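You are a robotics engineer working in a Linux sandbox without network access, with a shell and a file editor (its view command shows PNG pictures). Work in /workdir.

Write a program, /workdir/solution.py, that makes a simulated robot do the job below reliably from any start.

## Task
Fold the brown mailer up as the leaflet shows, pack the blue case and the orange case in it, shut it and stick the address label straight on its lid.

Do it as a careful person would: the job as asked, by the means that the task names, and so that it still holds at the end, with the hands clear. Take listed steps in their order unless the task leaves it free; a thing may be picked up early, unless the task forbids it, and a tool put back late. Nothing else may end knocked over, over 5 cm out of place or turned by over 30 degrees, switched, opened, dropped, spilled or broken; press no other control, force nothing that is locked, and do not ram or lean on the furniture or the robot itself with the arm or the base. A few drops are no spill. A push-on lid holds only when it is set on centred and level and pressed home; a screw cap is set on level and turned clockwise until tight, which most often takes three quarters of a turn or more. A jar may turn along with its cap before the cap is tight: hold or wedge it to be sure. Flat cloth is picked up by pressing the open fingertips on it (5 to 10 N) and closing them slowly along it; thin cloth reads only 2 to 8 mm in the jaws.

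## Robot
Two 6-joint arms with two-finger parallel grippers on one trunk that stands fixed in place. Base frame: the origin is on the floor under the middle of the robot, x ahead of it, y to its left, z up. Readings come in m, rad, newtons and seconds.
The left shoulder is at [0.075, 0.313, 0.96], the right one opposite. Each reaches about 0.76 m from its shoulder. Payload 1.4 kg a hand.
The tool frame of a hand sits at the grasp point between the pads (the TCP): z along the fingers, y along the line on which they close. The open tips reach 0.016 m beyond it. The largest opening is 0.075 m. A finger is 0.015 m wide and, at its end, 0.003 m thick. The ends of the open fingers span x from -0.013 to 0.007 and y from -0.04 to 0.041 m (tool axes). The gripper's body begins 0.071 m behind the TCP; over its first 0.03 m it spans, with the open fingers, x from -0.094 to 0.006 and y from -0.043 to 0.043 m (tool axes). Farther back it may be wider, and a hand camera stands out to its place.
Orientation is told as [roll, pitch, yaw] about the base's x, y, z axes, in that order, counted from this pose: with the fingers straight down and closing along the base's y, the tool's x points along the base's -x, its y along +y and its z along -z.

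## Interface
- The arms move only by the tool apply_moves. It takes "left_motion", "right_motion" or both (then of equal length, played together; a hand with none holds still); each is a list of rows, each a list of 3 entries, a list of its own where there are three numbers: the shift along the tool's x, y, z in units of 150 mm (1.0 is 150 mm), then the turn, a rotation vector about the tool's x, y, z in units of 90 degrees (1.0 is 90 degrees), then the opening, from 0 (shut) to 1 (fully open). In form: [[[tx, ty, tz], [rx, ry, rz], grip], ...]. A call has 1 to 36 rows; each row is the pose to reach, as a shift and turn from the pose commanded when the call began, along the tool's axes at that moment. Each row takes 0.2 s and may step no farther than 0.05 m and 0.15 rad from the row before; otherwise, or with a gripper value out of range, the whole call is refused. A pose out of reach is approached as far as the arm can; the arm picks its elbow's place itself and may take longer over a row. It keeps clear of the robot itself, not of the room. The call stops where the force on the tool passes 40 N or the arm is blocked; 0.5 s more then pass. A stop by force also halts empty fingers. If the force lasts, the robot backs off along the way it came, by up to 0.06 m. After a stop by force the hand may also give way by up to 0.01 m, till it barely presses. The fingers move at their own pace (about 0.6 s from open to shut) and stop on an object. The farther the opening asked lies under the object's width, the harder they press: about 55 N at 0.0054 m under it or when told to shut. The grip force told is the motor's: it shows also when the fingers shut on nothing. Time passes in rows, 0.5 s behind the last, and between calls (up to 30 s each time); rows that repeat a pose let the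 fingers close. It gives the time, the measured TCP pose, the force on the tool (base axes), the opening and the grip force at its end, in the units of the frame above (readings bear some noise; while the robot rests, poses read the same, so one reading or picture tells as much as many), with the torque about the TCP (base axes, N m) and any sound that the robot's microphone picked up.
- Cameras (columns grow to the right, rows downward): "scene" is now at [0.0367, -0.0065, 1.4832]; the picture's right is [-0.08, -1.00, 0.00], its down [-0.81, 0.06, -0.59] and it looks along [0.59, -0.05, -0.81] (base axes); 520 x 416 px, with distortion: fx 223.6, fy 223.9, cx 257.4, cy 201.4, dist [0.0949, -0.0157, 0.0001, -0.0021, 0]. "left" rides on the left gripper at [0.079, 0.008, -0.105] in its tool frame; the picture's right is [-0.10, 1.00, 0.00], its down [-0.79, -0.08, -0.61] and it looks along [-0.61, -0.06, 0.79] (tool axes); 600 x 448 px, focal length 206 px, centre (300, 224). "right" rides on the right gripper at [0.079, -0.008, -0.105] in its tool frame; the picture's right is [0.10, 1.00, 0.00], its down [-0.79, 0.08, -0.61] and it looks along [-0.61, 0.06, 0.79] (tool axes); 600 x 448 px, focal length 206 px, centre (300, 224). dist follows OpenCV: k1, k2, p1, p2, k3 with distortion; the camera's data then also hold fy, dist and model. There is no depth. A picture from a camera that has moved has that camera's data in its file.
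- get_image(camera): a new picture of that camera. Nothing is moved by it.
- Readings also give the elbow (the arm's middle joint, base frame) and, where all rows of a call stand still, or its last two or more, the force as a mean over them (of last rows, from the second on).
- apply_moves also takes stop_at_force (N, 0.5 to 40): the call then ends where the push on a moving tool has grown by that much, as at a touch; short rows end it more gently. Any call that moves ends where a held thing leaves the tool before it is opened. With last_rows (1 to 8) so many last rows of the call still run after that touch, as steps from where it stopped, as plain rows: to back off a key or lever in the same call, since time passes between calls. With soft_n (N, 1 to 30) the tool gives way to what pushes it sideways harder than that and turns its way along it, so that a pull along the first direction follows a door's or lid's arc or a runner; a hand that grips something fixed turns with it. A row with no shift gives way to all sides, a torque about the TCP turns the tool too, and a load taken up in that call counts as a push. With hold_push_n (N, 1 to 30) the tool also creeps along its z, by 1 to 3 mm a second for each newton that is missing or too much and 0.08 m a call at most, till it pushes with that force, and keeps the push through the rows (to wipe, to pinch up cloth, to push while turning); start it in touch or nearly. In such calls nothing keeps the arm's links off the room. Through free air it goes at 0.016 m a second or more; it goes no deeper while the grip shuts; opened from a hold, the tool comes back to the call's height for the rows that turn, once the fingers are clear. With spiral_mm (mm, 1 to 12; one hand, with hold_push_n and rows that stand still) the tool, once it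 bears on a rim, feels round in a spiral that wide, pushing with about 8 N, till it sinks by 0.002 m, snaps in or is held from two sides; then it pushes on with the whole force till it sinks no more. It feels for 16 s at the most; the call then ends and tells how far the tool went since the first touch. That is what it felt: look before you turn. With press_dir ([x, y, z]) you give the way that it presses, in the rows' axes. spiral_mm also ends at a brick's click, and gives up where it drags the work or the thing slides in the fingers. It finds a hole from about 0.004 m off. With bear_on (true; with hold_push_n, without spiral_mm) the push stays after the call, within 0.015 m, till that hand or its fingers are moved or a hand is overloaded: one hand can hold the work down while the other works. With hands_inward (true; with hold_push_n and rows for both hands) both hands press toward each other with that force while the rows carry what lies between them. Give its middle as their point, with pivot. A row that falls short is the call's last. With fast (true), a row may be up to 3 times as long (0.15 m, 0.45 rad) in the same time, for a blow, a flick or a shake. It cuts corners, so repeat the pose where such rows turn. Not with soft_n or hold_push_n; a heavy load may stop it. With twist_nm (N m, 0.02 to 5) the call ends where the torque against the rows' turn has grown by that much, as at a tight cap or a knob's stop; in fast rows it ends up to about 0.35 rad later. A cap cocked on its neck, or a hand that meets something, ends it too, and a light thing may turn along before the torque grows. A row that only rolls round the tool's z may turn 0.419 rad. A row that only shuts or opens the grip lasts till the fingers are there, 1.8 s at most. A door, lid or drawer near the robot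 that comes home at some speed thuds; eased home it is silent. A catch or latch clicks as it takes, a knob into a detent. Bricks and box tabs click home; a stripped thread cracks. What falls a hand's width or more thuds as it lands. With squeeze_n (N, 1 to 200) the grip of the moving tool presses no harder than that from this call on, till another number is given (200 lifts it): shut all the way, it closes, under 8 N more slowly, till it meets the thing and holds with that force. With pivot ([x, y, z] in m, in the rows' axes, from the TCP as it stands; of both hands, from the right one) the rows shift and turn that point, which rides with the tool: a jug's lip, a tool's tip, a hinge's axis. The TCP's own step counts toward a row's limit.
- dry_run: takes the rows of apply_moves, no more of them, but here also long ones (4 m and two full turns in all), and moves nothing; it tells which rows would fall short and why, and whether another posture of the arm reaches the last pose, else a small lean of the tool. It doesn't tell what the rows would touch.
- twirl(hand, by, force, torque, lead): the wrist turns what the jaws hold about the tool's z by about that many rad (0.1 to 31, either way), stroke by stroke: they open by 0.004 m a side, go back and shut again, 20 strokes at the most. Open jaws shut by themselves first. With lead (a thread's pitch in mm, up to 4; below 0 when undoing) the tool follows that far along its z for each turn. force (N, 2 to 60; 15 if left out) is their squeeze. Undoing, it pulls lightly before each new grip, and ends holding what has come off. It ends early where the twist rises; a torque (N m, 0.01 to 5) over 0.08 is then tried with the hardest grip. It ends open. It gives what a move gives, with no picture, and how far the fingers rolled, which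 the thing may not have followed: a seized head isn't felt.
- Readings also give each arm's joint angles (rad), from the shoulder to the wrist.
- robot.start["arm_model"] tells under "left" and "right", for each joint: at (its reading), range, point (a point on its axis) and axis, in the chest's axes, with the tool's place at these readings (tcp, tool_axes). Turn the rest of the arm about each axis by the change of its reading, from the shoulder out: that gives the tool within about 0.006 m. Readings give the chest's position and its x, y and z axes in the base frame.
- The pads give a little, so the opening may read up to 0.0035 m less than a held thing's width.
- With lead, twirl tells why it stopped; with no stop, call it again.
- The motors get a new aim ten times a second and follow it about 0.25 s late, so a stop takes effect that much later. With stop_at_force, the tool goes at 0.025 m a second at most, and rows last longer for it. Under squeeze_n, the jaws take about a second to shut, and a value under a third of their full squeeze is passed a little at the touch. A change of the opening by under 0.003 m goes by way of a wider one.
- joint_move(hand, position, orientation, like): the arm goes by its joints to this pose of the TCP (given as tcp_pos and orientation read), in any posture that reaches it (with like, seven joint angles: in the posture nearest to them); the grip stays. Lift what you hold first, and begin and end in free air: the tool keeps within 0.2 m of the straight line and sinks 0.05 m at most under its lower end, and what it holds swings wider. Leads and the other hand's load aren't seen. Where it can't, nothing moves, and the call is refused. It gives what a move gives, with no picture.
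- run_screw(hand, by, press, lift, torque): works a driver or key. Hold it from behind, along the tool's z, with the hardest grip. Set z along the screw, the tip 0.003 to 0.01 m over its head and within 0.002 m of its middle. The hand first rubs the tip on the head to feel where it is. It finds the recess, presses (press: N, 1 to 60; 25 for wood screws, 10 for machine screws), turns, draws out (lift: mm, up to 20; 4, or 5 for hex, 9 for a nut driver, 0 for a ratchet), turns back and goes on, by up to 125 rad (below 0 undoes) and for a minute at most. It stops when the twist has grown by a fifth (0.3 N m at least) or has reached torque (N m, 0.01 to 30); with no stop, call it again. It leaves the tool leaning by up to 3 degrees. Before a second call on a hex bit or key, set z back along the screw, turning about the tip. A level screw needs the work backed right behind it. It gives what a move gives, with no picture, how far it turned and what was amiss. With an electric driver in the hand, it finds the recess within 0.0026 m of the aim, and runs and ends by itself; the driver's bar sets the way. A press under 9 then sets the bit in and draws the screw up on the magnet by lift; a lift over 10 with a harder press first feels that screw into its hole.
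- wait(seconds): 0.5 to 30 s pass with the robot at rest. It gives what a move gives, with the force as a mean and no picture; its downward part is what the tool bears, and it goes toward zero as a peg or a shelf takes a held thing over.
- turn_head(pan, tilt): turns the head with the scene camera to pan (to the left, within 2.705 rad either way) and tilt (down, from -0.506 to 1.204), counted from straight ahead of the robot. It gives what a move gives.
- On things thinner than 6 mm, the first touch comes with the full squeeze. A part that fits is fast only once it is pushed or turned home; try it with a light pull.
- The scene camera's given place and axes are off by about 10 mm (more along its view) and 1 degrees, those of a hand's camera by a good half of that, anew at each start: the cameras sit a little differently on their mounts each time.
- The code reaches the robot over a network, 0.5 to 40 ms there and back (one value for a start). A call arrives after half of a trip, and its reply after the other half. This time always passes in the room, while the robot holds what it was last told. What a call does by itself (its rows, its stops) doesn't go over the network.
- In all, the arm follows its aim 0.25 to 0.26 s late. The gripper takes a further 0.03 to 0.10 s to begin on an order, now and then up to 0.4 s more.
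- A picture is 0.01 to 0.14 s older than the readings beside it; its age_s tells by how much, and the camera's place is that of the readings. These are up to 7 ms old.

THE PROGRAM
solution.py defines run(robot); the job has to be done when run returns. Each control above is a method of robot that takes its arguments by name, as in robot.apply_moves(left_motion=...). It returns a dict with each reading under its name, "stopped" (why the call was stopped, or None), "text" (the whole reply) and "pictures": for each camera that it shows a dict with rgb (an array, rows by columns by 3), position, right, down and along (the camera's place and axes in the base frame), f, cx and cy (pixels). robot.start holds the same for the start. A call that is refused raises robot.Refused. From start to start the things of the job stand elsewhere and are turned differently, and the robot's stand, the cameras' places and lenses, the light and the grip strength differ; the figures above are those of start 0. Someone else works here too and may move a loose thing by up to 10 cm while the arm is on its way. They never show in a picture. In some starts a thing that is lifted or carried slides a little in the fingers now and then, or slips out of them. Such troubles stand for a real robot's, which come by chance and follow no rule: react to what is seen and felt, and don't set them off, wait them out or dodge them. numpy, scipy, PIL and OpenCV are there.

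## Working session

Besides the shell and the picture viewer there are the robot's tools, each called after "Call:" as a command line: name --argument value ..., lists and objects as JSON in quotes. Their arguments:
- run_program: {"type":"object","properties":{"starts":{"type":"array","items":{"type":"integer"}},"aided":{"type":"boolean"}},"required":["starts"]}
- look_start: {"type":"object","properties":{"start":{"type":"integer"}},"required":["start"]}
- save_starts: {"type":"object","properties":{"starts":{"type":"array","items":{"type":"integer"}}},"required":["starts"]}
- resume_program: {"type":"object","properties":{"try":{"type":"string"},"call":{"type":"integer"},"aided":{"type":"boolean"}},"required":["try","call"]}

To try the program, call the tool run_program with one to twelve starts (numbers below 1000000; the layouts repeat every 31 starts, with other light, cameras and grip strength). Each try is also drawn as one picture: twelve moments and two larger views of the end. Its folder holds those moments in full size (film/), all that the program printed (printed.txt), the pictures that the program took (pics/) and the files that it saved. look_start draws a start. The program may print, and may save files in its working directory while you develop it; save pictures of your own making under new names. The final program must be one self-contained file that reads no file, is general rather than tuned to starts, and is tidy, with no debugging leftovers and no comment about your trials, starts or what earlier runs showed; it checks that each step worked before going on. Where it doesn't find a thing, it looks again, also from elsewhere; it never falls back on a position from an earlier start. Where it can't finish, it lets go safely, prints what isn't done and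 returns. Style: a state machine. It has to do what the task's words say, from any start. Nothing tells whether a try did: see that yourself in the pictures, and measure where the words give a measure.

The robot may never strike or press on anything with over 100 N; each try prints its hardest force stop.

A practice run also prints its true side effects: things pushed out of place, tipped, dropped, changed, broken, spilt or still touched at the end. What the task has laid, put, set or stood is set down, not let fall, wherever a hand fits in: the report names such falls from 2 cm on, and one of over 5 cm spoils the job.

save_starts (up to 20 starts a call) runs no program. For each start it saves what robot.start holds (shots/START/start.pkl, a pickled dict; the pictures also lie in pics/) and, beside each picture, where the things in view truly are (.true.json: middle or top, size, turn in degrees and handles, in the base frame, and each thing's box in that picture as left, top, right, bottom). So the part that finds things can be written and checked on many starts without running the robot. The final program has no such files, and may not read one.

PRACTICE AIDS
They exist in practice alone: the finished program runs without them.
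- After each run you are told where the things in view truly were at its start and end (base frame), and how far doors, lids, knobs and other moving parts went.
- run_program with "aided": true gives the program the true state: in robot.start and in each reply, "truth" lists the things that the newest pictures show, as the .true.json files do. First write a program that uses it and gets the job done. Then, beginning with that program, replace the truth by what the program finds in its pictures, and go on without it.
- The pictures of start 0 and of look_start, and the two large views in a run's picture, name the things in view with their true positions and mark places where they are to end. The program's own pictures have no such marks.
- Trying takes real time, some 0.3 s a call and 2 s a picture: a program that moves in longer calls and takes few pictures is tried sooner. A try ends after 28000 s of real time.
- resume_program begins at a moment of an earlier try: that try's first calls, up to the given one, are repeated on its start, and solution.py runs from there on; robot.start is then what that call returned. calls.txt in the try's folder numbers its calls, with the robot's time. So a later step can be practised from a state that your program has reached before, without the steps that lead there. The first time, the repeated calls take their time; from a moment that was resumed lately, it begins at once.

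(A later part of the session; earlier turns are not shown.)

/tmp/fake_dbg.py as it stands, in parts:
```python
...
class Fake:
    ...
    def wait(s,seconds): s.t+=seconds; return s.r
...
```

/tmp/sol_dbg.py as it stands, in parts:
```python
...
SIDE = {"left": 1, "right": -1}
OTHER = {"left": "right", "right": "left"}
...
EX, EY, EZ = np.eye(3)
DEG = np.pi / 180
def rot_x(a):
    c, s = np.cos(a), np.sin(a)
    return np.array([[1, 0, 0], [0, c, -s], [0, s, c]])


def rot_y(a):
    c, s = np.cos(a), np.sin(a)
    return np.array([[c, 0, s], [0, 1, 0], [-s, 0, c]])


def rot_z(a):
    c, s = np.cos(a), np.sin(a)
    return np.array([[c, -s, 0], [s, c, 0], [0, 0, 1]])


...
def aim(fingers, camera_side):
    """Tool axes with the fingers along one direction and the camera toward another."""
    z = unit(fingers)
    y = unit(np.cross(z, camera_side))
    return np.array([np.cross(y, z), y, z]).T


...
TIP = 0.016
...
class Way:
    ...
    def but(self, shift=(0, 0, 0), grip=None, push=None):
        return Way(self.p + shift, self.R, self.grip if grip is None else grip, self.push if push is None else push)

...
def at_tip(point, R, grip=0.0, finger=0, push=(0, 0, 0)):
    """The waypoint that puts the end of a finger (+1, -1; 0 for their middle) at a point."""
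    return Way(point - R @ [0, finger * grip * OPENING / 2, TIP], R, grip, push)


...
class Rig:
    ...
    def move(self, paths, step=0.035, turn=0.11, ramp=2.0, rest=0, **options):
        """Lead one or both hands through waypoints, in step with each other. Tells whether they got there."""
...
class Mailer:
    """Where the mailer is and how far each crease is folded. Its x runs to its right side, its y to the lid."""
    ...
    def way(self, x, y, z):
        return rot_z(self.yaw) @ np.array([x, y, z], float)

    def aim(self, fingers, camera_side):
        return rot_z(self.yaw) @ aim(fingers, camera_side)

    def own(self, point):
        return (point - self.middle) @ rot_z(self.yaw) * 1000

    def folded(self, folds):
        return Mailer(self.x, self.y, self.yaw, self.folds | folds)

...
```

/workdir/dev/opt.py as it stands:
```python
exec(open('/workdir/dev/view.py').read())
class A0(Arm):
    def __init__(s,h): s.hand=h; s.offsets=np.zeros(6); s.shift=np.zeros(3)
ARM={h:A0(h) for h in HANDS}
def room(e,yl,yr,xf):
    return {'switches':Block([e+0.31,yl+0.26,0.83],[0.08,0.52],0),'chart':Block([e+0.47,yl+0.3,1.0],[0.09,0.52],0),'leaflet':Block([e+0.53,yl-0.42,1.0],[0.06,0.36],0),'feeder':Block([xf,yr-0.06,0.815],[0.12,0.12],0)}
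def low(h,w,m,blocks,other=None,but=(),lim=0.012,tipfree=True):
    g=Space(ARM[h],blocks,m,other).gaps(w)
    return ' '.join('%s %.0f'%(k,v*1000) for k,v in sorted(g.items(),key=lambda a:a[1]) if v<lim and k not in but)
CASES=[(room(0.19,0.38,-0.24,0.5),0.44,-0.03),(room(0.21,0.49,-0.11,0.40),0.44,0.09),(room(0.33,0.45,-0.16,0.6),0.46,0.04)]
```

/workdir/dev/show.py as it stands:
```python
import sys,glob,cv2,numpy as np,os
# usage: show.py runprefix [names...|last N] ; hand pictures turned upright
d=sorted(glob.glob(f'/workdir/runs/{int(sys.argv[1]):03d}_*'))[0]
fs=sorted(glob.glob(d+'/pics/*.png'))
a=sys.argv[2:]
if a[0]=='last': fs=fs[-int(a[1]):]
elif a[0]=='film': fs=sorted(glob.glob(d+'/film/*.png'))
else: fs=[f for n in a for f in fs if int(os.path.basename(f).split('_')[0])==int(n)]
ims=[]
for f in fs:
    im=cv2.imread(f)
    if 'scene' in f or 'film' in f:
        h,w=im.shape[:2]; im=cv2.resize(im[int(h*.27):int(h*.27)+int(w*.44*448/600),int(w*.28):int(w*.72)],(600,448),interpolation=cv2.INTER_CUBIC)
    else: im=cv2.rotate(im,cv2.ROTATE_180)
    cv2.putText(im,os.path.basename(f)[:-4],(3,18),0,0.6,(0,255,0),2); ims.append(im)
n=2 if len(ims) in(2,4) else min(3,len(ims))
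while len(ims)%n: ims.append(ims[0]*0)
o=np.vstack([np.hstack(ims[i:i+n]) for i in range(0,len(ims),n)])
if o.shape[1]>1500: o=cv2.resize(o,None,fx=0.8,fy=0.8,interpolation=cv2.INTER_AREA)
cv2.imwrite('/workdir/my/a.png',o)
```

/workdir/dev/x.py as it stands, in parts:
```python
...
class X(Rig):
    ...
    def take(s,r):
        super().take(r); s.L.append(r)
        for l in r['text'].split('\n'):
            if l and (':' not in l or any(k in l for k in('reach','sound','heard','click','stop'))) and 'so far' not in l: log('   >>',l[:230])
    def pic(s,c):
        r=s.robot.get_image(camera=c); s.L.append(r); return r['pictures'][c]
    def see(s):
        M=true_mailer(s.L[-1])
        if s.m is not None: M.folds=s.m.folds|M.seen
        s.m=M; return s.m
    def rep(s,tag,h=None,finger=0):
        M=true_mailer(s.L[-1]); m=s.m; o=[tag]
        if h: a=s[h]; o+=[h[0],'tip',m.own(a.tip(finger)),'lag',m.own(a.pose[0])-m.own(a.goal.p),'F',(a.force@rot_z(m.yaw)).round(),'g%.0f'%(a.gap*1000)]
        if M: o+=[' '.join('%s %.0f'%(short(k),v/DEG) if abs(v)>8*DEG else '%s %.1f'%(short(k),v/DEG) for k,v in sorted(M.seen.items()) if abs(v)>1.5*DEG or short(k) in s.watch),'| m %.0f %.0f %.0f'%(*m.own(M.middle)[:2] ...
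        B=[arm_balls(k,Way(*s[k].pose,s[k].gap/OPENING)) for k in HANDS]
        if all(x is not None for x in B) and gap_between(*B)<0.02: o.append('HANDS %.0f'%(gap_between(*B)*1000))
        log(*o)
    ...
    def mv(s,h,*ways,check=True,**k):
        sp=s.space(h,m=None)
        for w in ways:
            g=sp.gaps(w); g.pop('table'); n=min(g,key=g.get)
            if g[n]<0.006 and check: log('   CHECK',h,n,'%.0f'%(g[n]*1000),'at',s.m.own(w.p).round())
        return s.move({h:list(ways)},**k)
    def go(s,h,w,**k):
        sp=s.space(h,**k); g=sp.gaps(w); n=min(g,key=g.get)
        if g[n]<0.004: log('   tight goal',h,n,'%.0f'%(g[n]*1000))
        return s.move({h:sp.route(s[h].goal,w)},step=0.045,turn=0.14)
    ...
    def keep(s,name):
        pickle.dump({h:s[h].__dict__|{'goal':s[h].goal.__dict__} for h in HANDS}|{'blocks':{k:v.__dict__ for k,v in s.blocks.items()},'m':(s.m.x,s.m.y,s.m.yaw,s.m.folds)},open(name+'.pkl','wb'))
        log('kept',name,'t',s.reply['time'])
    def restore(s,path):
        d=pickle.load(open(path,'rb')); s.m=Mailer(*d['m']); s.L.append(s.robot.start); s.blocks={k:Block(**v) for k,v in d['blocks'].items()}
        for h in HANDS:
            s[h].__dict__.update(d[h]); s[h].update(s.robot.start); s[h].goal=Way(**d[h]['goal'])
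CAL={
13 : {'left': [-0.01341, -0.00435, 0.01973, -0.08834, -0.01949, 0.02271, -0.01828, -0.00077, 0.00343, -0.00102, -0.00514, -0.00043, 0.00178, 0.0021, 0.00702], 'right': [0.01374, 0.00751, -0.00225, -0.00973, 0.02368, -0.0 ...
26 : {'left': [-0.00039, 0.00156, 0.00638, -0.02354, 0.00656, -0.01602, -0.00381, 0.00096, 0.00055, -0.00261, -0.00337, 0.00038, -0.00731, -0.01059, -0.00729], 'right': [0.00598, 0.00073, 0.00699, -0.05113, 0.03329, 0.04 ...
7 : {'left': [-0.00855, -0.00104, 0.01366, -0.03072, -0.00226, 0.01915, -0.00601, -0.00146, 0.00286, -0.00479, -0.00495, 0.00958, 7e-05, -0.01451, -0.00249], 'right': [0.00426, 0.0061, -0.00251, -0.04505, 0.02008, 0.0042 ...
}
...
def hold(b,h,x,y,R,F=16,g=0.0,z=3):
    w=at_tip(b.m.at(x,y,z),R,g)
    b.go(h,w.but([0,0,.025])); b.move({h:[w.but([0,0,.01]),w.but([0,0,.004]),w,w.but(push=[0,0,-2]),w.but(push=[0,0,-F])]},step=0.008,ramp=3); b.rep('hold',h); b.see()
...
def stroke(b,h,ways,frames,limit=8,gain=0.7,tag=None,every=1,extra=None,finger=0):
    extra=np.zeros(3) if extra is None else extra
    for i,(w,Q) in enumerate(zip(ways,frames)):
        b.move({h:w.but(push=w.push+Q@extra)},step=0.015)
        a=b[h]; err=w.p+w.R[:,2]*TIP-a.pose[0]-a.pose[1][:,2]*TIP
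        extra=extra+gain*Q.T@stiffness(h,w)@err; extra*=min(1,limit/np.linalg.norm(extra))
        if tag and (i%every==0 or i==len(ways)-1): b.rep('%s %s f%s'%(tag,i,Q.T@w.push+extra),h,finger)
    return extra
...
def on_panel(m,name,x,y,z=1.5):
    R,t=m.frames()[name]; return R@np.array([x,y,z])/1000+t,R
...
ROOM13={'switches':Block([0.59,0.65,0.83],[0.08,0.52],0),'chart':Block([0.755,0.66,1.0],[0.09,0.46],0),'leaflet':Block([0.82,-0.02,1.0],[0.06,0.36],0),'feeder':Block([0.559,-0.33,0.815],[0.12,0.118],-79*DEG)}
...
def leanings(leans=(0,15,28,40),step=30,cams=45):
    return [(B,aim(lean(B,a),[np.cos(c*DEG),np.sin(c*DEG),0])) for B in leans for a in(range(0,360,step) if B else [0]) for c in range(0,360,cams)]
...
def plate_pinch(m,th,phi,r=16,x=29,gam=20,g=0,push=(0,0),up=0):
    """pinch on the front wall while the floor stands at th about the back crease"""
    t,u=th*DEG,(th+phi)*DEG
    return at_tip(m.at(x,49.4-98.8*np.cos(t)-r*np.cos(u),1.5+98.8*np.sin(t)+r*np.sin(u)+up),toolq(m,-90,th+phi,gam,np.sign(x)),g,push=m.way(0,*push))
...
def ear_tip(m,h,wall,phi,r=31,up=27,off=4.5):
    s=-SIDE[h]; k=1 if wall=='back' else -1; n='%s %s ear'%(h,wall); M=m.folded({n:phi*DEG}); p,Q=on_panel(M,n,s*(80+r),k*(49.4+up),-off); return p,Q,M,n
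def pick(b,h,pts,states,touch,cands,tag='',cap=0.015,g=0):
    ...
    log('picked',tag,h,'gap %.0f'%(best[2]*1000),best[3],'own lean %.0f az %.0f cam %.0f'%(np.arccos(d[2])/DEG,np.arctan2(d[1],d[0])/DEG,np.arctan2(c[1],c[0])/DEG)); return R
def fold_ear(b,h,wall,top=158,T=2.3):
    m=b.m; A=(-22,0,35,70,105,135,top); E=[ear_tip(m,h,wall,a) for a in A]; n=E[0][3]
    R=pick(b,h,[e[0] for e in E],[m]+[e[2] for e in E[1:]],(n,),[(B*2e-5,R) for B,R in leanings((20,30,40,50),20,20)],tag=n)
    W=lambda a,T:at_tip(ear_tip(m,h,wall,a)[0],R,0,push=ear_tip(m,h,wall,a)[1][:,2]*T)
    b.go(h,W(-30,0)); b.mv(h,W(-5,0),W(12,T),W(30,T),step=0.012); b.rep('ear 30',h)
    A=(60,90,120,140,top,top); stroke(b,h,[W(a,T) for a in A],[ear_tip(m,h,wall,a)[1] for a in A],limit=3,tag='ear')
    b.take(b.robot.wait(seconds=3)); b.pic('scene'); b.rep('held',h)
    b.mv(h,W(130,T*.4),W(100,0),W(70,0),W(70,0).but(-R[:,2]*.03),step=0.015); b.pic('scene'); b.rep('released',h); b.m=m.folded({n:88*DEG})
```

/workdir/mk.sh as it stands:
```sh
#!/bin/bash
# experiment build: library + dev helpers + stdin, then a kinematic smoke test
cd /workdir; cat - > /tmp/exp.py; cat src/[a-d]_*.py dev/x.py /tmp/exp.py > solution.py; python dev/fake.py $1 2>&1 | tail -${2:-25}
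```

View /workdir/my/a.png

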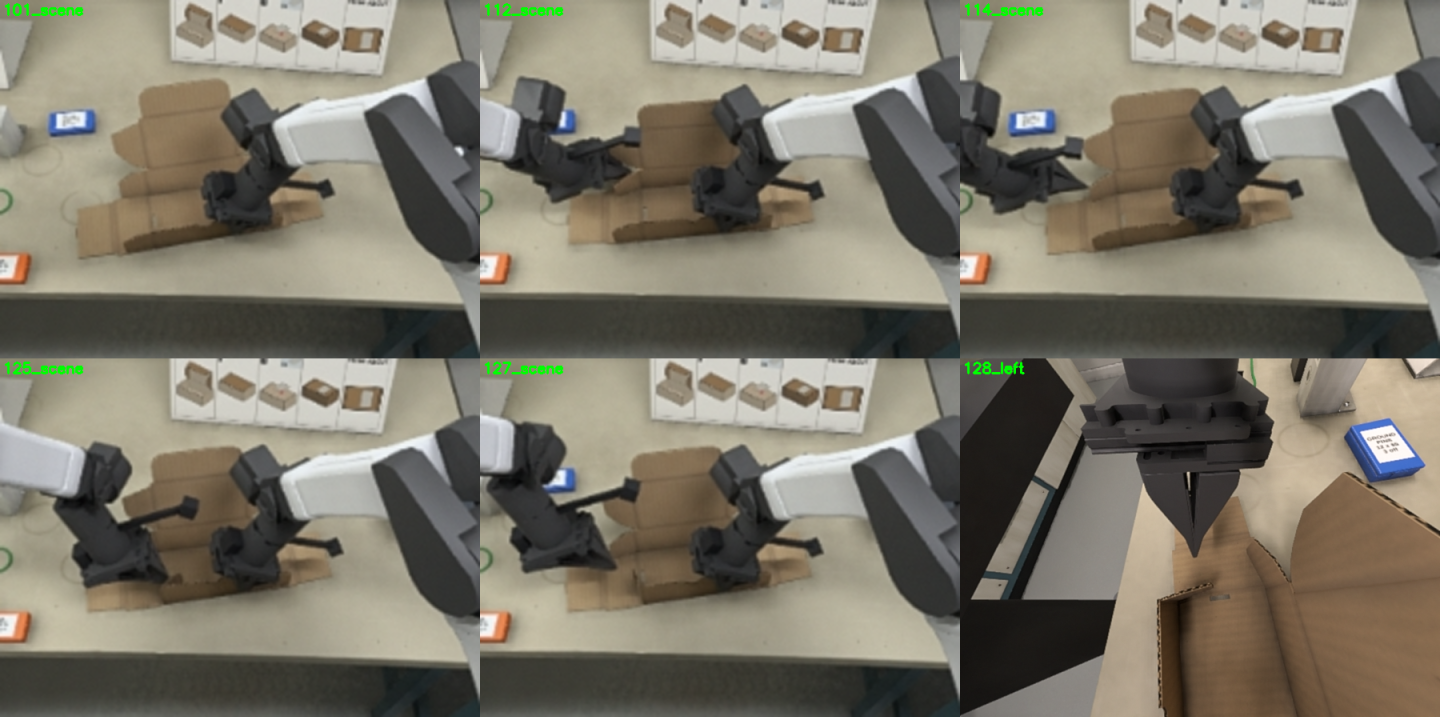

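```bash
cd /workdir; python - <<'E'
s=open('dev/x.py').read()
i=s.index('def fold_ear')
s=s[:i]+'''def fold_ear(b,h,wall,top=158,T=1.3):
    m=b.m; A=(-22,0,35,70,105,135,top); ms=[m] if wall=='front' else [m,m.folded({'back':92*DEG})]
    E=[ear_tip(M,h,wall,a) for M in ms for a in A]; n=E[0][3]
    R=pick(b,h,[e[0] for e in E],[e[2].folded({n:max(e[2].folds[n],0)}) for e in E],(n,),[(B*2e-5,R) for B,R in leanings((20,30,40,50,60),20,20)],tag=n)
    W=lambda a,T:at_tip(ear_tip(m,h,wall,a)[0],R,0,push=ear_tip(m,h,wall,a)[1][:,2]*T)
    b.go(h,W(-30,0)); b.mv(h,W(-5,0),W(12,T),W(30,T),step=0.012); b.rep('ear 30',h)
    A=(60,90,120,140,top,top); stroke(b,h,[W(a,T) for a in A],[ear_tip(m,h,wall,a)[1] for a in A],limit=2,tag='ear')
    b.take(b.robot.wait(seconds=3)); b.pic('scene'); b.rep('held',h)
    b.mv(h,W(130,T*.4),W(100,0),W(70,0),W(70,0).but(-R[:,2]*.03),step=0.015); b.pic('scene'); b.rep('released',h); b.see(); b.m=b.m.folded({n:b.m.folds[n] or 88*DEG})
def side_state(m,h,a,bc):
    return m.folded({h+' outer':a*DEG,h+' top':bc*DEG/2,h+' inner':bc*DEG/2})
def side_way(m,h,a,bc,B,r=38,gam=28,g=0,T=0,N=0,y=-8,off=0,extra=(0,0),dz=0):
    """inner finger's end on the inner wall, r from its crease; the hand leans B outward and gam to the front"""
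    s=-SIDE[h]; p,Q=on_panel(side_state(m,h,a,bc),h+' inner',s*(145+r),y,-off)
    R=rot_z(m.yaw)@rot_y(s*B*DEG)@rot_x(gam*DEG)@aim([0,0,-1],[0,-1,0]); f=-np.sign(R[:,1]@rot_z(m.yaw)@rot_y(s*B*DEG)@[s,0,0])
    w=at_tip(p+EZ*dz/1000,R,g,f,push=Q@[-s*N,0,T]+m.way(s*extra[0],0,extra[1])); w.f=f; return w
'''
open('dev/x.py','w').write(s)
E
cat > /tmp/s4.py <<'E'
exec(open('/workdir/dev/opt.py').read())
m=Mailer(0.435,0.055,-78*DEG,{'front':90*DEG,'back':80*DEG,'left front ear':88*DEG,'left back ear':88*DEG})
o=plate_pinch(m,0,92,r=10,x=42.7,gam=31)
for gam in (20,30,40):
  print('gam',gam)
  for a,bc,B,g,off in ((20,0,62,0,8),(45,0,45,0,8),(70,0,25,0,8),(90,0,10,0,8),(92,30,5,0,5),(92,60,0,.3,2),(92,90,0,.6,0),(92,120,0,.7,0),(92,150,0,.5,0),(92,178,0,.14,0)):
    w=side_way(m,'left',a,bc,B,gam=gam,g=g,off=off); print(a,bc,m.own(w.p+w.R@[0,w.f*g*.0375,TIP]),low('left',w,side_state(m,'left',a,bc),ROOM13,o,lim=0.015))
E
python /tmp/s4.py
```

```text
gam 20
20 0 [-180.2   -8.    26.7] left inner -1
45 0 [-160.5   -8.    65.3] left inner 1
70 0 [-126.3   -8.    91.9] left inner 2
90 0 [-92.8  -8.  101.2] left inner 4
92 30 [-64.8  -8.   98.6] left inner 2
92 60 [-46.   -8.   83.1] left inner -0
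92 90 [-38.6  -8.   61.3] left inner -2 left top 3 left outer 3 left front ear 13 other arm 14
92 120 [-42.6  -8.   40.9] left inner -1 left outer 12 left front ear 12 left top 12 other arm 14
92 150 [-55.9  -8.   25.3] left inner -0 left outer 9 left front ear 10 left top 11 left back ear 13
92 178 [-73.4  -8.   18.6] left outer -0 left inner -0 left top 0 left front ear 1 left back ear 4 floor 14
gam 30
20 0 [-180.2   -8.    26.7] left inner -1
45 0 [-160.5   -8.    65.3] left inner 1
70 0 [-126.3   -8.    91.9] left inner 2
90 0 [-92.8  -8.  101.2] left inner 3
92 30 [-64.8  -8.   98.6] left inner 2
92 60 [-46.   -8.   83.1] left inner -1
92 90 [-38.6  -8.   61.3] left inner -2 left top 2 left outer 2 left front ear 12 other arm 12
92 120 [-42.6  -8.   40.9] left inner -2 left outer 12 left front ear 12 left top 12 other arm 13
92 150 [-55.9  -8.   25.3] left inner -1 left outer 9 left front ear 10 left top 11 front 13
92 178 [-73.4  -8.   18.6] left outer -0 left inner -0 left top 0 left front ear 1 left back ear 8 front 11 floor 13
gam 40
20 0 [-180.2   -8.    26.7] left inner -3 joints 2
45 0 [-160.5   -8.    65.3] left inner -0
70 0 [-126.3   -8.    91.9] left inner 1
90 0 [-92.8  -8.  101.2] left inner 3
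92 30 [-64.8  -8.   98.6] left inner 1
92 60 [-46.   -8.   83.1] left inner -2
92 90 [-38.6  -8.   61.3] left inner -3 left top 2 left outer 2 other arm 10 left front ear 12
92 120 [-42.6  -8.   40.9] left inner -2 left outer 12 left front ear 12 other arm 12 left top 12 front 15
92 150 [-55.9  -8.   25.3] left inner -1 front 5 left outer 9 left front ear 10 left top 11
92 178 [-73.4  -8.   18.6] left outer -0 left inner -0 left top 0 left front ear 1 front 1 left back ear 10 floor 12
```

```bash
cd /workdir; cat >> dev/x.py <<'E'
def fold_side(b,h,F=14,gam=25):
    m=b.m; o=OTHER[h]; s=-SIDE[h]; hold=b[o].goal.but(push=[0,0,0]); W=lambda *a,**k:side_way(m,h,*a,gam=gam,**k); f=W(92,90,0).f
    b.go(h,W(0,0,62,r=75,dz=14)); b.mv(o,hold,hold.but([0,0,.036]),ramp=5); b.mv(h,W(0,0,62,r=38,dz=9),step=0.015); b.rep('under',h,f)
    b.move({h:[W(20,0,62,off=6,T=1),W(25,0,60,off=6,T=1.3),W(30,0,56,off=6,T=1.3)],o:[hold.but([0,0,.02]),hold,hold.but(push=[0,0,-F])]},step=0.012,ramp=5); b.rep('down',h,f)
    for a,bc,B,g,off,T in ((50,0,42,0,6,1.5),(70,0,25,0,6,1.5),(90,5,10,0,6,2),(92,30,5,0,4,3),(92,60,0,.3,1,3.5),(92,90,0,.65,0,3.5),(92,120,0,.72,0,3.5),(92,150,0,.5,0,3.5)):
        b.mv(h,W(a,bc,B,g=g,off=off,T=T),step=0.012); b.rep('side %d %d'%(a,bc),h,f)
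        if bc in (5,90,150): b.pic(h); b.pic('scene')
    b.mv(h,W(92,178,0,g=.14),step=0.008); b.rep('shut',h,f); b.mv(h,b[h].goal.but(grip=0),rest=2); b.rep('squeezed',h,f); b.pic(h); b.pic('scene'); b.rep('seen',h,f)
E
./mk.sh v <<'E' | grep -E "pick|CHECK|tight|Err|line"
def run(robot):
    b=X(robot,CAL[13]); b.restore('/workdir/runs/053_start13/walls.pkl'); b.watch=('front','back')
    b.mv('right',b['right'].goal.but(push=[0,0,-10])); b.pic('scene'); b.see(); b.m=b.m.folded({'front':90*DEG,'back':72*DEG})
    fold_ear(b,'left','back'); fold_ear(b,'left','front'); b.keep('ears')
    fold_side(b,'left'); b.keep('side')
E
```

```text
   tight goal left orange case -3
   CHECK left orange case -8 at [-196.  -15.   16.]
```

Call:
resume_program --try "runs/053_start13" --call 73 --aided true

```text
start 13: the program ran to its end; ended at 223 s after 48 calls; force stops 0; side effects: pin mailer front is still touched; pin mailer left roll is still touched; pin mailer left inner is still touched; picture: runs/055_start13/film.png
truly, at the start (base frame, m): brown mailer middle [0.431, -0.007, 0.741], turned -88.0 degrees; blue case middle [0.578, 0.268, 0.748], turned 11.0 degrees; brown mailer inside top [0.435, -0.006, 0.743], turned -88.0 degrees; orange case middle [0.593, 0.175, 0.748], turned 90.0 degrees; address label middle [0.512, -0.339, 0.815], turned -79.0 degrees; brown mailer right front ear middle [0.359, -0.11, 0.741], turned to -0.0 degrees (shut 90.0, open 0.0); brown mailer right outer wall middle [0.434, -0.118, 0.741], turned to -0.0 degrees (shut 90.0, open 0.0); brown mailer front wall middle [0.354, -0.009, 0.741], turned to 0.0 degrees (shut 90.0, open 0.0); brown mailer right wall top middle [0.435, -0.148, 0.741], turned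 to -0.0 degrees (shut 90.0, open 0.0); brown mailer left front ear middle [0.352, 0.092, 0.741], turned to -0.0 degrees (shut 90.0, open 0.0); brown mailer right inner wall middle [0.436, -0.178, 0.741], turned to -0.0 degrees (shut 90.0, open 0.0); brown mailer left inner wall middle [0.426, 0.165, 0.741], turned to -0.0 degrees (shut 90.0, open 0.0); brown mailer left wall top middle [0.427, 0.135, 0.741], turned to -0.0 degrees (shut 90.0, open 0.0); brown mailer left outer wall middle [0.428, 0.104, 0.741], turned to -0.0 degrees (shut 90.0, open 0.0); brown mailer right back ear middle [0.51, -0.106, 0.741], turned to 0.0 degrees (shut 90.0, open 0.0); brown mailer back wall middle [0.508, -0.004, 0.741], turned to -0.0 degrees (shut 90.0, open 0.0)
truly, at the end (base frame, m): brown mailer middle [0.439, 0.052, 0.741], turned -79.0 degrees; blue case middle [0.61, 0.298, 0.748], turned 9.0 degrees; brown mailer inside top [0.443, 0.053, 0.743], turned -79.0 degrees; orange case middle [0.338, 0.316, 0.748], turned 2.0 degrees; brown mailer left wall top middle [0.423, 0.13, 0.797], turned to 78.0 degrees (shut 90.0, open 0.0); brown mailer left inner wall middle [0.429, 0.1, 0.798], turned to 11.6 degrees (shut 90.0, open 0.0); brown mailer right front ear middle [0.41, -0.057, 0.768], turned to 1.2 degrees (shut 90.0, open 0.0); brown mailer left outer wall middle [0.422, 0.134, 0.769], turned to 90.8 degrees (shut 90.0, open 0.0); brown mailer left front ear middle [0.396, 0.122, 0.767], turned to 97.7 degrees (shut 90.0, open 0.0); brown mailer front wall middle [0.39, 0.043, 0.769], turned to 90.3 degrees (shut 90.0, open 0.0); brown mailer left back ear middle [0.463, 0.134, 0.774], turned to 102.3 degrees (shut 90.0, open 0.0); brown mailer right outer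 wall middle [0.46, -0.057, 0.742], turned to 0.2 degrees (shut 90.0, open 0.0); brown mailer right wall top middle [0.466, -0.087, 0.742], turned to 0.9 degrees (shut 90.0, open 0.0); brown mailer left lid wing middle [0.508, 0.16, 0.837], turned to 0.3 degrees (shut 90.0, open 0.0); brown mailer back wall middle [0.498, 0.064, 0.767], turned to 67.5 degrees (shut 90.0, open 0.0); brown mailer right back ear middle [0.517, -0.035, 0.766], turned to 0.1 degrees (shut 90.0, open 0.0)
truly, parts that move: brown mailer right front ear turns from 90 (shut) to 0 (open) degrees: -0 at the start, -0 to 1.2 on the way, 1.2 at the end; brown mailer right outer wall turns from 90 (shut) to 0 (open) degrees: -0 at the start, -0 to 0.3 on the way, 0.2 at the end; brown mailer front wall turns from 90 (shut) to 0 (open) degrees: 0 at the start, 0 to 90.9 on the way, 90.3 at the end; brown mailer right wall top turns from 90 (shut) to 0 (open) degrees: -0 at the start, -0 to 1 on the way, 0.9 at the end; brown mailer left front ear turns from 90 (shut) to 0 (open) degrees: -0 at the start, -0 to 151.8 on the way, 97.7 at the end; brown mailer right inner wall turns from 90 (shut) to 0 (open) degrees: -0 at the start, -0 to 0.8 on the way, 0.8 at the end; brown mailer left inner wall turns from 90 (shut) to 0 (open) degrees: -0 at the start, -0 to 24.4 on the way, 11.6 at the end; brown mailer left wall top turns from 90 (shut) to 0 (open) degrees: -0 at the start, -0 to 79.8 on the way, 78 at the end
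```

```bash
cd /workdir; ./l; python dev/show.py 55 last 9
```

```text
picked left back ear left gap 10 (7, 'left back ear') own lean 60 az -162 cam 125
   tight goal left left back ear -6
ear 30 l tip [-108.7   47.5   31.5] lag [ 1.1 -0.5  1. ] F [-1.  2. -1.] g0 back 92 front 91 lbe 23 | m 0 0 0 
ear 0 f[ 0.4 -0.1  1.4] l tip [-101.    34.1   33.9] lag [-0.3 -1.  -0.6] F [-1.  1. -1.] g0 back 91 front 91 lbe 46 | m 0 0 0 
ear 1 f[ 0.  -0.3  2. ] l tip [-89.4  33.4  37.7] lag [-3.3  4.8  1. ] F [-1.  1.  0.] g0 back 91 front 91 lbe 70 | m 0 0 0 
ear 2 f[-0.9 -0.3  1.6] l tip [-73.   36.4  38.1] lag [-3.2  6.7  1.6] F [-3.  0.  0.] g0 back 86 front 91 lbe 124 | m 0 0 0 
ear 3 f[-1.9 -0.6  1.6] l tip [-65.3  42.7  36.4] lag [-5.   7.8  1.7] F [-2. -0.  1.] g0 back 72 front 91 lbe 134 | m 1 1 0 
ear 4 f[-1.3  0.   0.1] l tip [-52.3  42.9  32.9] lag [1.2 1.4 0.4] F [-2. -1.  2.] g0 back 68 front 91 lbe 155 | m 2 1 0 
ear 5 f[-0.4  0.5 -0.6] l tip [-50.4  39.9  32.7] lag [ 3.  -1.4  0.1] F [-0.  0.  1.] g0 back 68 front 91 lbe 152 | m 2 1 0 
held l tip [-50.3  39.8  32.8] lag [ 3.1 -1.5  0.2] F [-1. -0. -1.] g0 back 68 front 91 lbe 152 | m 2 1 0 
released l tip [-121.3   23.6   51.1] lag [-0.3 -0.5  0.6] F [ 0.  1. -0.] g0 back 67 front 91 lbe 86 | m 2 1 0 
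picked left front ear left gap 10 (1, 'left front ear') own lean 30 az 158 cam -154
   tight goal left left front ear -2
ear 30 l tip [-107.4  -51.    30.6] lag [  2.3 -11.6   2.1] F [ 0. -4.  2.] g0 back 67 front 91 lbe 86 lfe 33 | m 0 1 -1 
ear 0 f[-1.1  0.5  1.3] l tip [-96.8 -34.   30.7] lag [ 3.7 -8.3  2.3] F [-2. -2.  0.] g0 back 67 front 91 lbe 86 lfe 70 | m 0 2 -1 
ear 1 f[-1.2  0.7  1.1] l tip [-85.  -18.7  28.9] lag [ 1.  -0.5  0.8] F [-1. -2.  1.] g0 back 67 front 91 lbe 86 lfe 94 | m 0 2 -1 
ear 2 f[-0.7  0.5  0.9] l tip [-66.1 -15.3  28.8] lag [3.4 3.8 0.6] F [-2.  0.  1.] g0 back 67 front 91 lbe 86 lfe 120 | m 0 1 -1 
ear 3 f[-0.3  0.4  0.7] l tip [-57.4 -23.2  28.7] lag [2.6 1.4 0.4] F [-0.  1.  0.] g0 back 67 front 91 lbe 86 lfe 138 | m 0 1 -1 
ear 4 f[-0.1 -0.3  0.7] l tip [-53.4 -31.1  26.6] lag [ 0.   0.8 -1.7] F [ 1.  2. -1.] g0 back 67 front 91 lbe 86 lfe 151 | m 0 1 -1 
ear 5 f[ 0.  -0.7  0.6] l tip [-53.5 -32.3  27. ] lag [-0.1 -0.5 -1.3] F [-1.  1.  0.] g0 back 67 front 91 lbe 86 lfe 152 | m 0 1 -1 
held l tip [-53.4 -32.4  27.2] lag [ 0.  -0.5 -1.1] F [-1.  1. -0.] g0 back 67 front 91 lbe 86 lfe 152 | m 0 1 -1 
released l tip [-110.5  -16.3   53.5] lag [-0.3  0.  -0.5] F [ 1. -0.  1.] g0 back 67 front 91 lbe 86 lfe 87 | m 0 1 -1 
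kept ears t 203.8
   tight goal left orange case -3
   CHECK left orange case -8 at [-196.  -15.   16.]
under l tip [-185.6   -1.1   17.6] lag [-2.7  6.7  8.2] F [-3. -1.  6.] g0 back 67 front 69 lbe 86 lfe 87 li 2.7 lo 5.6 lt 3.0 | m -0 -1 0 z19 t22
down l tip [-170.5  -10.9   45.9] lag [ 2.6 -2.7  0.8] F [-1. -0. -2.] g0 back 68 front 91 lbe 86 lfe 87 li 7.5 lo 24 lt 8 | m 1 1 0 
side 50 0 l tip [-149.5   -8.    74.4] lag [3.4 0.1 1.2] F [-1. -1.  0.] g0 back 68 front 91 lbe 86 lfe 87 li 7.1 lo 43 lt 8 | m 1 1 0 
side 70 0 l tip [-120.    -6.8   95.4] lag [4.1 1.1 2.5] F [-1.  0. -1.] g0 back 68 front 91 lbe 86 lfe 88 li 6.6 lo 64 lt 7.6 | m 1 1 0 
side 90 5 l tip [-79.6  -7.2 102.7] lag [7.  0.7 0.9] F [-2.  0. -0.] g0 back 68 front 91 lbe 88 lfe 89 li 6.1 lo 88 lt 6.9 | m 1 1 0 
side 92 30 l tip [-59.4  -7.2  97.4] lag [ 4.2  0.8 -0.7] F [-1.  0.  0.] g0 front 91 lbe 90 lfe 90 li 13 lo 90 lt 21 | m 1 1 0 
side 92 60 l tip [-39.1  -9.   81. ] lag [ 6.2 -1.  -1.5] F [-1. -0.  2.] g22 back 68 front 90 lbe 90 lfe 90 li 21 lo 90 lt 46 | m 1 1 0 
side 92 90 l tip [-40.6  -8.4  59.9] lag [-2.1 -0.4 -1.2] F [1. 1. 5.] g49 back 68 front 90 lbe 86 lfe 89 li 21 lo 80 lt 80 | m 1 1 0 
side 92 120 l tip [-39.1  -8.3  58.1] lag [ 3.4 -0.2 17.2] F [ 2. -5. 16.] g54 back 68 front 90 lbe 85 lfe 89 li 23 lo 80 lt 79 | m 1 1 0 
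side 92 150 l tip [-53.9  -8.   57.6] lag [ 1.7 -0.2 32.5] F [ 1. -7. 24.] g38 back 68 front 90 lbe 85 lfe 89 li 24 lo 81 lt 78 | m 1 1 0 
shut l tip [-68.6  -8.1  58.4] lag [ 4.  -0.4 39.7] F [-4. -9. 24.] g12 back 68 front 90 lbe 100 lfe 93 li 24 lo 91 lt 76 | m 1 1 0 
squeezed l tip [-75.7  -6.4  59.6] lag [ 2.9  1.3 40.9] F [-5. -8. 24.] g0 back 68 front 90 lbe 102 lfe 98 li 12 lo 91 lt 78 | m 1 2 0 
seen l tip [-75.7  -6.4  59.6] lag [ 2.9  1.3 40.9] F [-5. -8. 24.] g0 back 68 front 90 lbe 102 lfe 98 li 12 lo 91 lt 78 | m 1 2 0 
kept side t 222.9
121 223.0 s get_image
```

View /workdir/my/a.png

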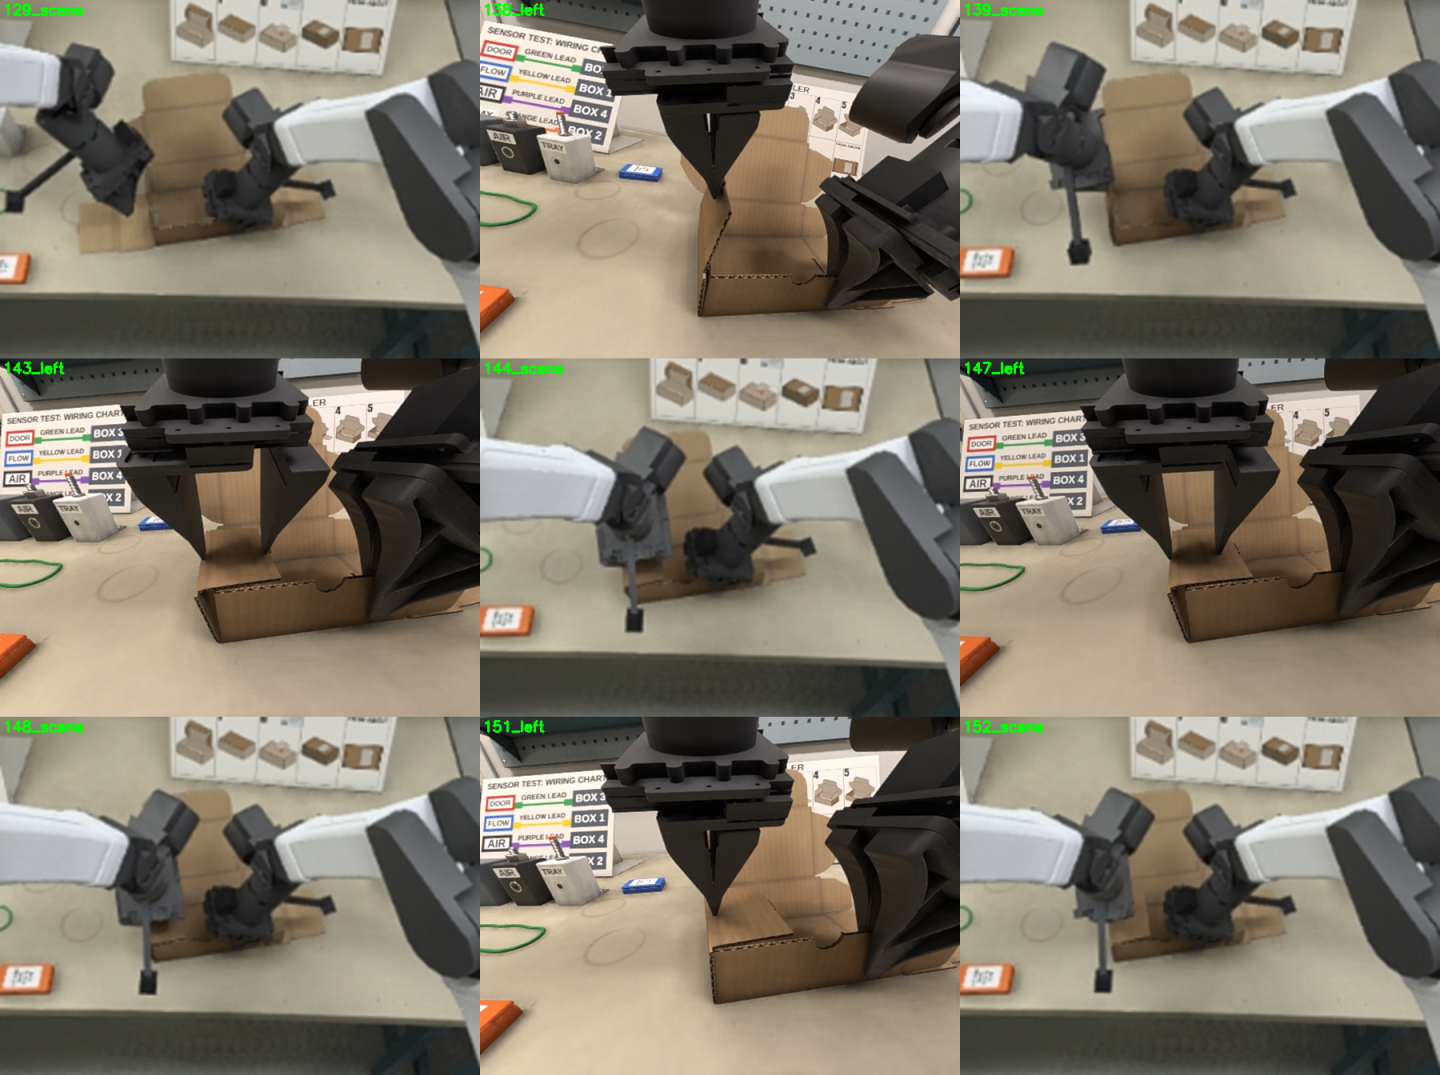

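```bash
cd /workdir; python - <<'E'
s=open('dev/x.py').read()
i=s.index('def fold_side')
s=s[:i]+'''def fold_side(b,h,F=14,gam=25):
    m=b.m; o=OTHER[h]; s=-SIDE[h]; hold=b[o].goal.but(push=[0,0,0]); W=lambda *a,**k:side_way(m,h,*a,gam=gam,**k); f=W(92,90,0).f
    b.go(h,W(0,0,62,r=75,dz=20)); b.mv(o,hold,hold.but([0,0,.04]),ramp=5); b.mv(h,W(0,0,62,r=38,dz=12),step=0.015); b.rep('under',h,f)
    b.move({h:[W(20,0,62,off=6,T=1),W(25,0,60,off=6,T=1.3),W(30,0,56,off=6,T=1.3)],o:[hold.but([0,0,.02]),hold,hold.but(push=[0,0,-F])]},step=0.012,ramp=5); b.rep('down',h,f)
    b.mv(h,W(50,0,42,off=6,T=1.3),W(70,0,25,off=6,T=1.3),W(90,5,10,off=6,T=1.5),W(92,30,5,off=4,T=2,r=36),step=0.012); b.rep('side up',h,f)
    for bc,out,e in ((60,30,(-2,-2)),(80,18,(-1.5,-3)),(95,16,(-1.5,-3.5)),(112,12,(-1.5,-4)),(128,2,(-1,-4)),(150,0,(0,-3)),(168,0,(0,-2))):
        w=W(92,bc,0,r=34); x=abs(m.own(w.p+w.R[:,2]*TIP)[0]); g=(85+out-x)/75 if bc>60 else .6
        b.mv(h,W(92,bc,0,r=34,g=g,extra=e),step=0.012); b.rep('side %d'%bc,h,f)
        if bc in (95,128,168): b.pic(h)
    b.mv(h,W(92,178,0,r=34,g=.14),step=0.008); b.rep('shut',h,f); b.mv(h,b[h].goal.but(grip=0),rest=2); b.rep('squeezed',h,f); b.pic(h); b.pic('scene'); b.rep('seen',h,f)
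    b.mv(h,b[h].goal.but(grip=.5),rest=2); b.pic(h); b.rep('opened',h,f)
'''
open('dev/x.py','w').write(s)
E
grep " 203.8" runs/055_start13/calls.txt
./mk.sh <<'E'
def run(robot):
    b=X(robot,CAL[13]); b.restore('/workdir/runs/055_start13/ears.pkl'); b.watch=('front','back')
    fold_side(b,'left'); b.keep('side')
E
```

```text
98 203.8 s apply_moves
99 203.8 s get_image
   tight goal left orange case 3
   CHECK left orange case -5 at [-196.  -15.   19.]
fake time 19
```

Call:
resume_program --try "runs/055_start13" --call 99 --aided true

```text
start 13: the program ran to its end; ended at 226 s after 21 calls; force stops 0; side effects: pin mailer front is still touched; pin mailer left inner is still touched; picture: runs/056_start13/film.png
truly, at the start (base frame, m): brown mailer middle [0.431, -0.007, 0.741], turned -88.0 degrees; blue case middle [0.578, 0.268, 0.748], turned 11.0 degrees; brown mailer inside top [0.435, -0.006, 0.743], turned -88.0 degrees; orange case middle [0.593, 0.175, 0.748], turned 90.0 degrees; address label middle [0.512, -0.339, 0.815], turned -79.0 degrees; brown mailer right front ear middle [0.359, -0.11, 0.741], turned to -0.0 degrees (shut 90.0, open 0.0); brown mailer right outer wall middle [0.434, -0.118, 0.741], turned to -0.0 degrees (shut 90.0, open 0.0); brown mailer front wall middle [0.354, -0.009, 0.741], turned to 0.0 degrees (shut 90.0, open 0.0); brown mailer right wall top middle [0.435, -0.148, 0.741], turned to -0.0 degrees (shut 90.0, open 0.0); brown mailer left front ear middle [0.352, 0.092, 0.741], turned to -0.0 degrees (shut 90.0, open 0.0); brown mailer right inner wall middle [0.436, -0.178, 0.741], turned to -0.0 degrees (shut 90.0, open 0.0); brown mailer left inner wall middle [0.426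, 0.165, 0.741], turned to -0.0 degrees (shut 90.0, open 0.0); brown mailer left wall top middle [0.427, 0.135, 0.741], turned to -0.0 degrees (shut 90.0, open 0.0); brown mailer left outer wall middle [0.428, 0.104, 0.741], turned to -0.0 degrees (shut 90.0, open 0.0); brown mailer right back ear middle [0.51, -0.106, 0.741], turned to 0.0 degrees (shut 90.0, open 0.0); brown mailer back wall middle [0.508, -0.004, 0.741], turned to -0.0 degrees (shut 90.0, open 0.0)
truly, at the end (base frame, m): brown mailer middle [0.439, 0.052, 0.742], turned -79.0 degrees; blue case middle [0.61, 0.298, 0.748], turned 9.0 degrees; brown mailer inside top [0.443, 0.053, 0.743], turned -79.0 degrees; orange case middle [0.334, 0.32, 0.748], turned 4.0 degrees; brown mailer left inner wall middle [0.425, 0.118, 0.777], turned to 101.9 degrees (shut 90.0, open 0.0); brown mailer left outer wall middle [0.422, 0.135, 0.769], turned to 88.3 degrees (shut 90.0, open 0.0); brown mailer left front ear middle [0.396, 0.126, 0.767], turned to 89.3 degrees (shut 90.0, open 0.0); brown mailer left wall top middle [0.422, 0.133, 0.799], turned to 51.3 degrees (shut 90.0, open 0.0); brown mailer right front ear middle [0.411, -0.057, 0.768], turned to 1.2 degrees (shut 90.0, open 0.0); brown mailer front wall middle [0.39, 0.043, 0.769], turned to 90.6 degrees (shut 90.0, open 0.0); brown mailer left back ear middle [0.462, 0.139, 0.774], turned to 88.6 degrees (shut 90.0, open 0.0); brown mailer right outer wall middle [0.46, -0.056, 0.742], turned to 0.2 degrees (shut 90.0, open 0.0); brown mailer right wall top middle [0.466, -0.087, 0.742], turned to 0.9 degrees (shut 90.0, open 0.0); brown mailer back wall middle [0.498, 0.064, 0.767], turned to 66.4 degrees (shut 90.0, open 0.0); brown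 mailer left lid wing middle [0.51, 0.16, 0.836], turned to 0.3 degrees (shut 90.0, open 0.0); brown mailer right back ear middle [0.517, -0.035, 0.765], turned to 0.1 degrees (shut 90.0, open 0.0)
truly, parts that move: brown mailer right front ear turns from 90 (shut) to 0 (open) degrees: -0 at the start, -0 to 1.2 on the way, 1.2 at the end; brown mailer right outer wall turns from 90 (shut) to 0 (open) degrees: -0 at the start, -0 to 0.3 on the way, 0.2 at the end; brown mailer front wall turns from 90 (shut) to 0 (open) degrees: 0 at the start, 0 to 90.9 on the way, 90.6 at the end; brown mailer right wall top turns from 90 (shut) to 0 (open) degrees: -0 at the start, -0 to 1 on the way, 0.9 at the end; brown mailer left front ear turns from 90 (shut) to 0 (open) degrees: -0 at the start, -0 to 151.8 on the way, 89.3 at the end; brown mailer right inner wall turns from 90 (shut) to 0 (open) degrees: -0 at the start, -0 to 0.8 on the way, 0.8 at the end; brown mailer left inner wall turns from 90 (shut) to 0 (open) degrees: -0 at the start, -0 to 120.2 on the way, 101.9 at the end; brown mailer left wall top turns from 90 (shut) to 0 (open) degrees: -0 at the start, -0 to 76.4 on the way, 51.3 at the end
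```

```bash
cd /workdir; ./l; python dev/show.py 56 last 6
```

```text
   tight goal left orange case 3
   CHECK left orange case -5 at [-196.  -15.   19.]
under l tip [-185.5   -3.7   16.5] lag [-2.4  4.1  4.3] F [-3.  1.  3.] g0 back 67 front 67 lbe 86 lfe 87 li 2.2 lo 4.8 lt 2.5 | m 0 -3 0 z21 t24
down l tip [-171.1  -10.3   46.7] lag [ 2.1 -2.2  1.7] F [ 0.  0. -2.] g0 back 67 front 91 lbe 86 lfe 87 li 8.0 lo 23 lt 9 | m 1 1 0 
side up l tip [-62.7  -7.   97.5] lag [2.2 0.8 1.1] F [-2. -2.  1.] g0 back 67 front 91 lbe 90 lfe 90 li 13 lo 90 lt 17 | m 1 1 0 
side 60 l tip [-38.6  -8.1  81.5] lag [9.7 0.1 1.4] F [-1. -1.  2.] g45 back 67 front 91 lbe 90 lfe 90 li 19 lo 90 lt 47 | m 1 1 0 
side 80 l tip [-32.9  -7.3  67.4] lag [ 9.8  0.8 -1.3] F [1. 1. 2.] g60 back 67 front 91 lbe 89 lfe 89 li 24 lo 88 lt 62 | m 1 1 0 
side 95 l tip [-31.9  -8.4  56.2] lag [ 9.8 -0.2 -3. ] F [1. 1. 2.] g59 back 67 front 91 lbe 88 lfe 89 li 25 lo 87 lt 74 | m 1 1 0 
side 112 l tip [-35.9  -9.2  45.5] lag [ 7.9 -1.  -2.8] F [0. 1. 3.] g53 back 67 front 91 lbe 89 li 36 lo 87 lt 76 | m 1 1 0 
side 128 l tip [-44.9  -8.9  37.1] lag [ 3.3 -0.8 -1.8] F [1. 1. 3.] g39 back 67 front 91 lbe 96 li 58 lo 90 lt 71 | m 1 1 0 
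side 150 l tip [-57.6  -7.3  30.6] lag [-1.3  0.6  1.8] F [1. 0. 2.] g30 back 67 front 91 lbe 88 li 80 lo 88 lt 68 | m 1 1 0 
side 168 l tip [-68.1  -8.5  25.9] lag [-0.7 -0.5  2.1] F [-0. -1.  5.] g18 back 67 front 91 lbe 90 li 101 lo 89 lt 65 | m 1 1 0 
   >> stopped in row 1 (left hand): the held thing left the tool; the commanded pose is now the measured one
shut l tip [-75.9  -8.4  26.1] lag [0. 0. 0.] F [ 0. -0. -1.] g8 back 67 front 91 lbe 90 lfe 90 li 115 lo 90 lt 65 | m 1 1 0 
squeezed l tip [-76.2  -7.   26.2] lag [-0.4  1.3  0.1] F [ 0. -1.  1.] g9 back 66 front 91 lbe 90 lfe 90 li 120 lo 90 lt 59 | m 1 2 0 
seen l tip [-76.2  -7.   26.2] lag [-0.4  1.3  0.1] F [ 0. -1.  1.] g9 back 66 front 91 lbe 90 lfe 90 li 120 lo 90 lt 59 | m 1 2 0 
opened l tip [-59.7  -6.6  27.1] lag [1.6 1.6 1. ] F [ 1. -0.  0.] g38 back 66 front 91 lbe 89 lfe 89 li 102 lo 88 lt 51 | m 1 2 0 
kept side t 225.6
120 225.6 s get_image
```

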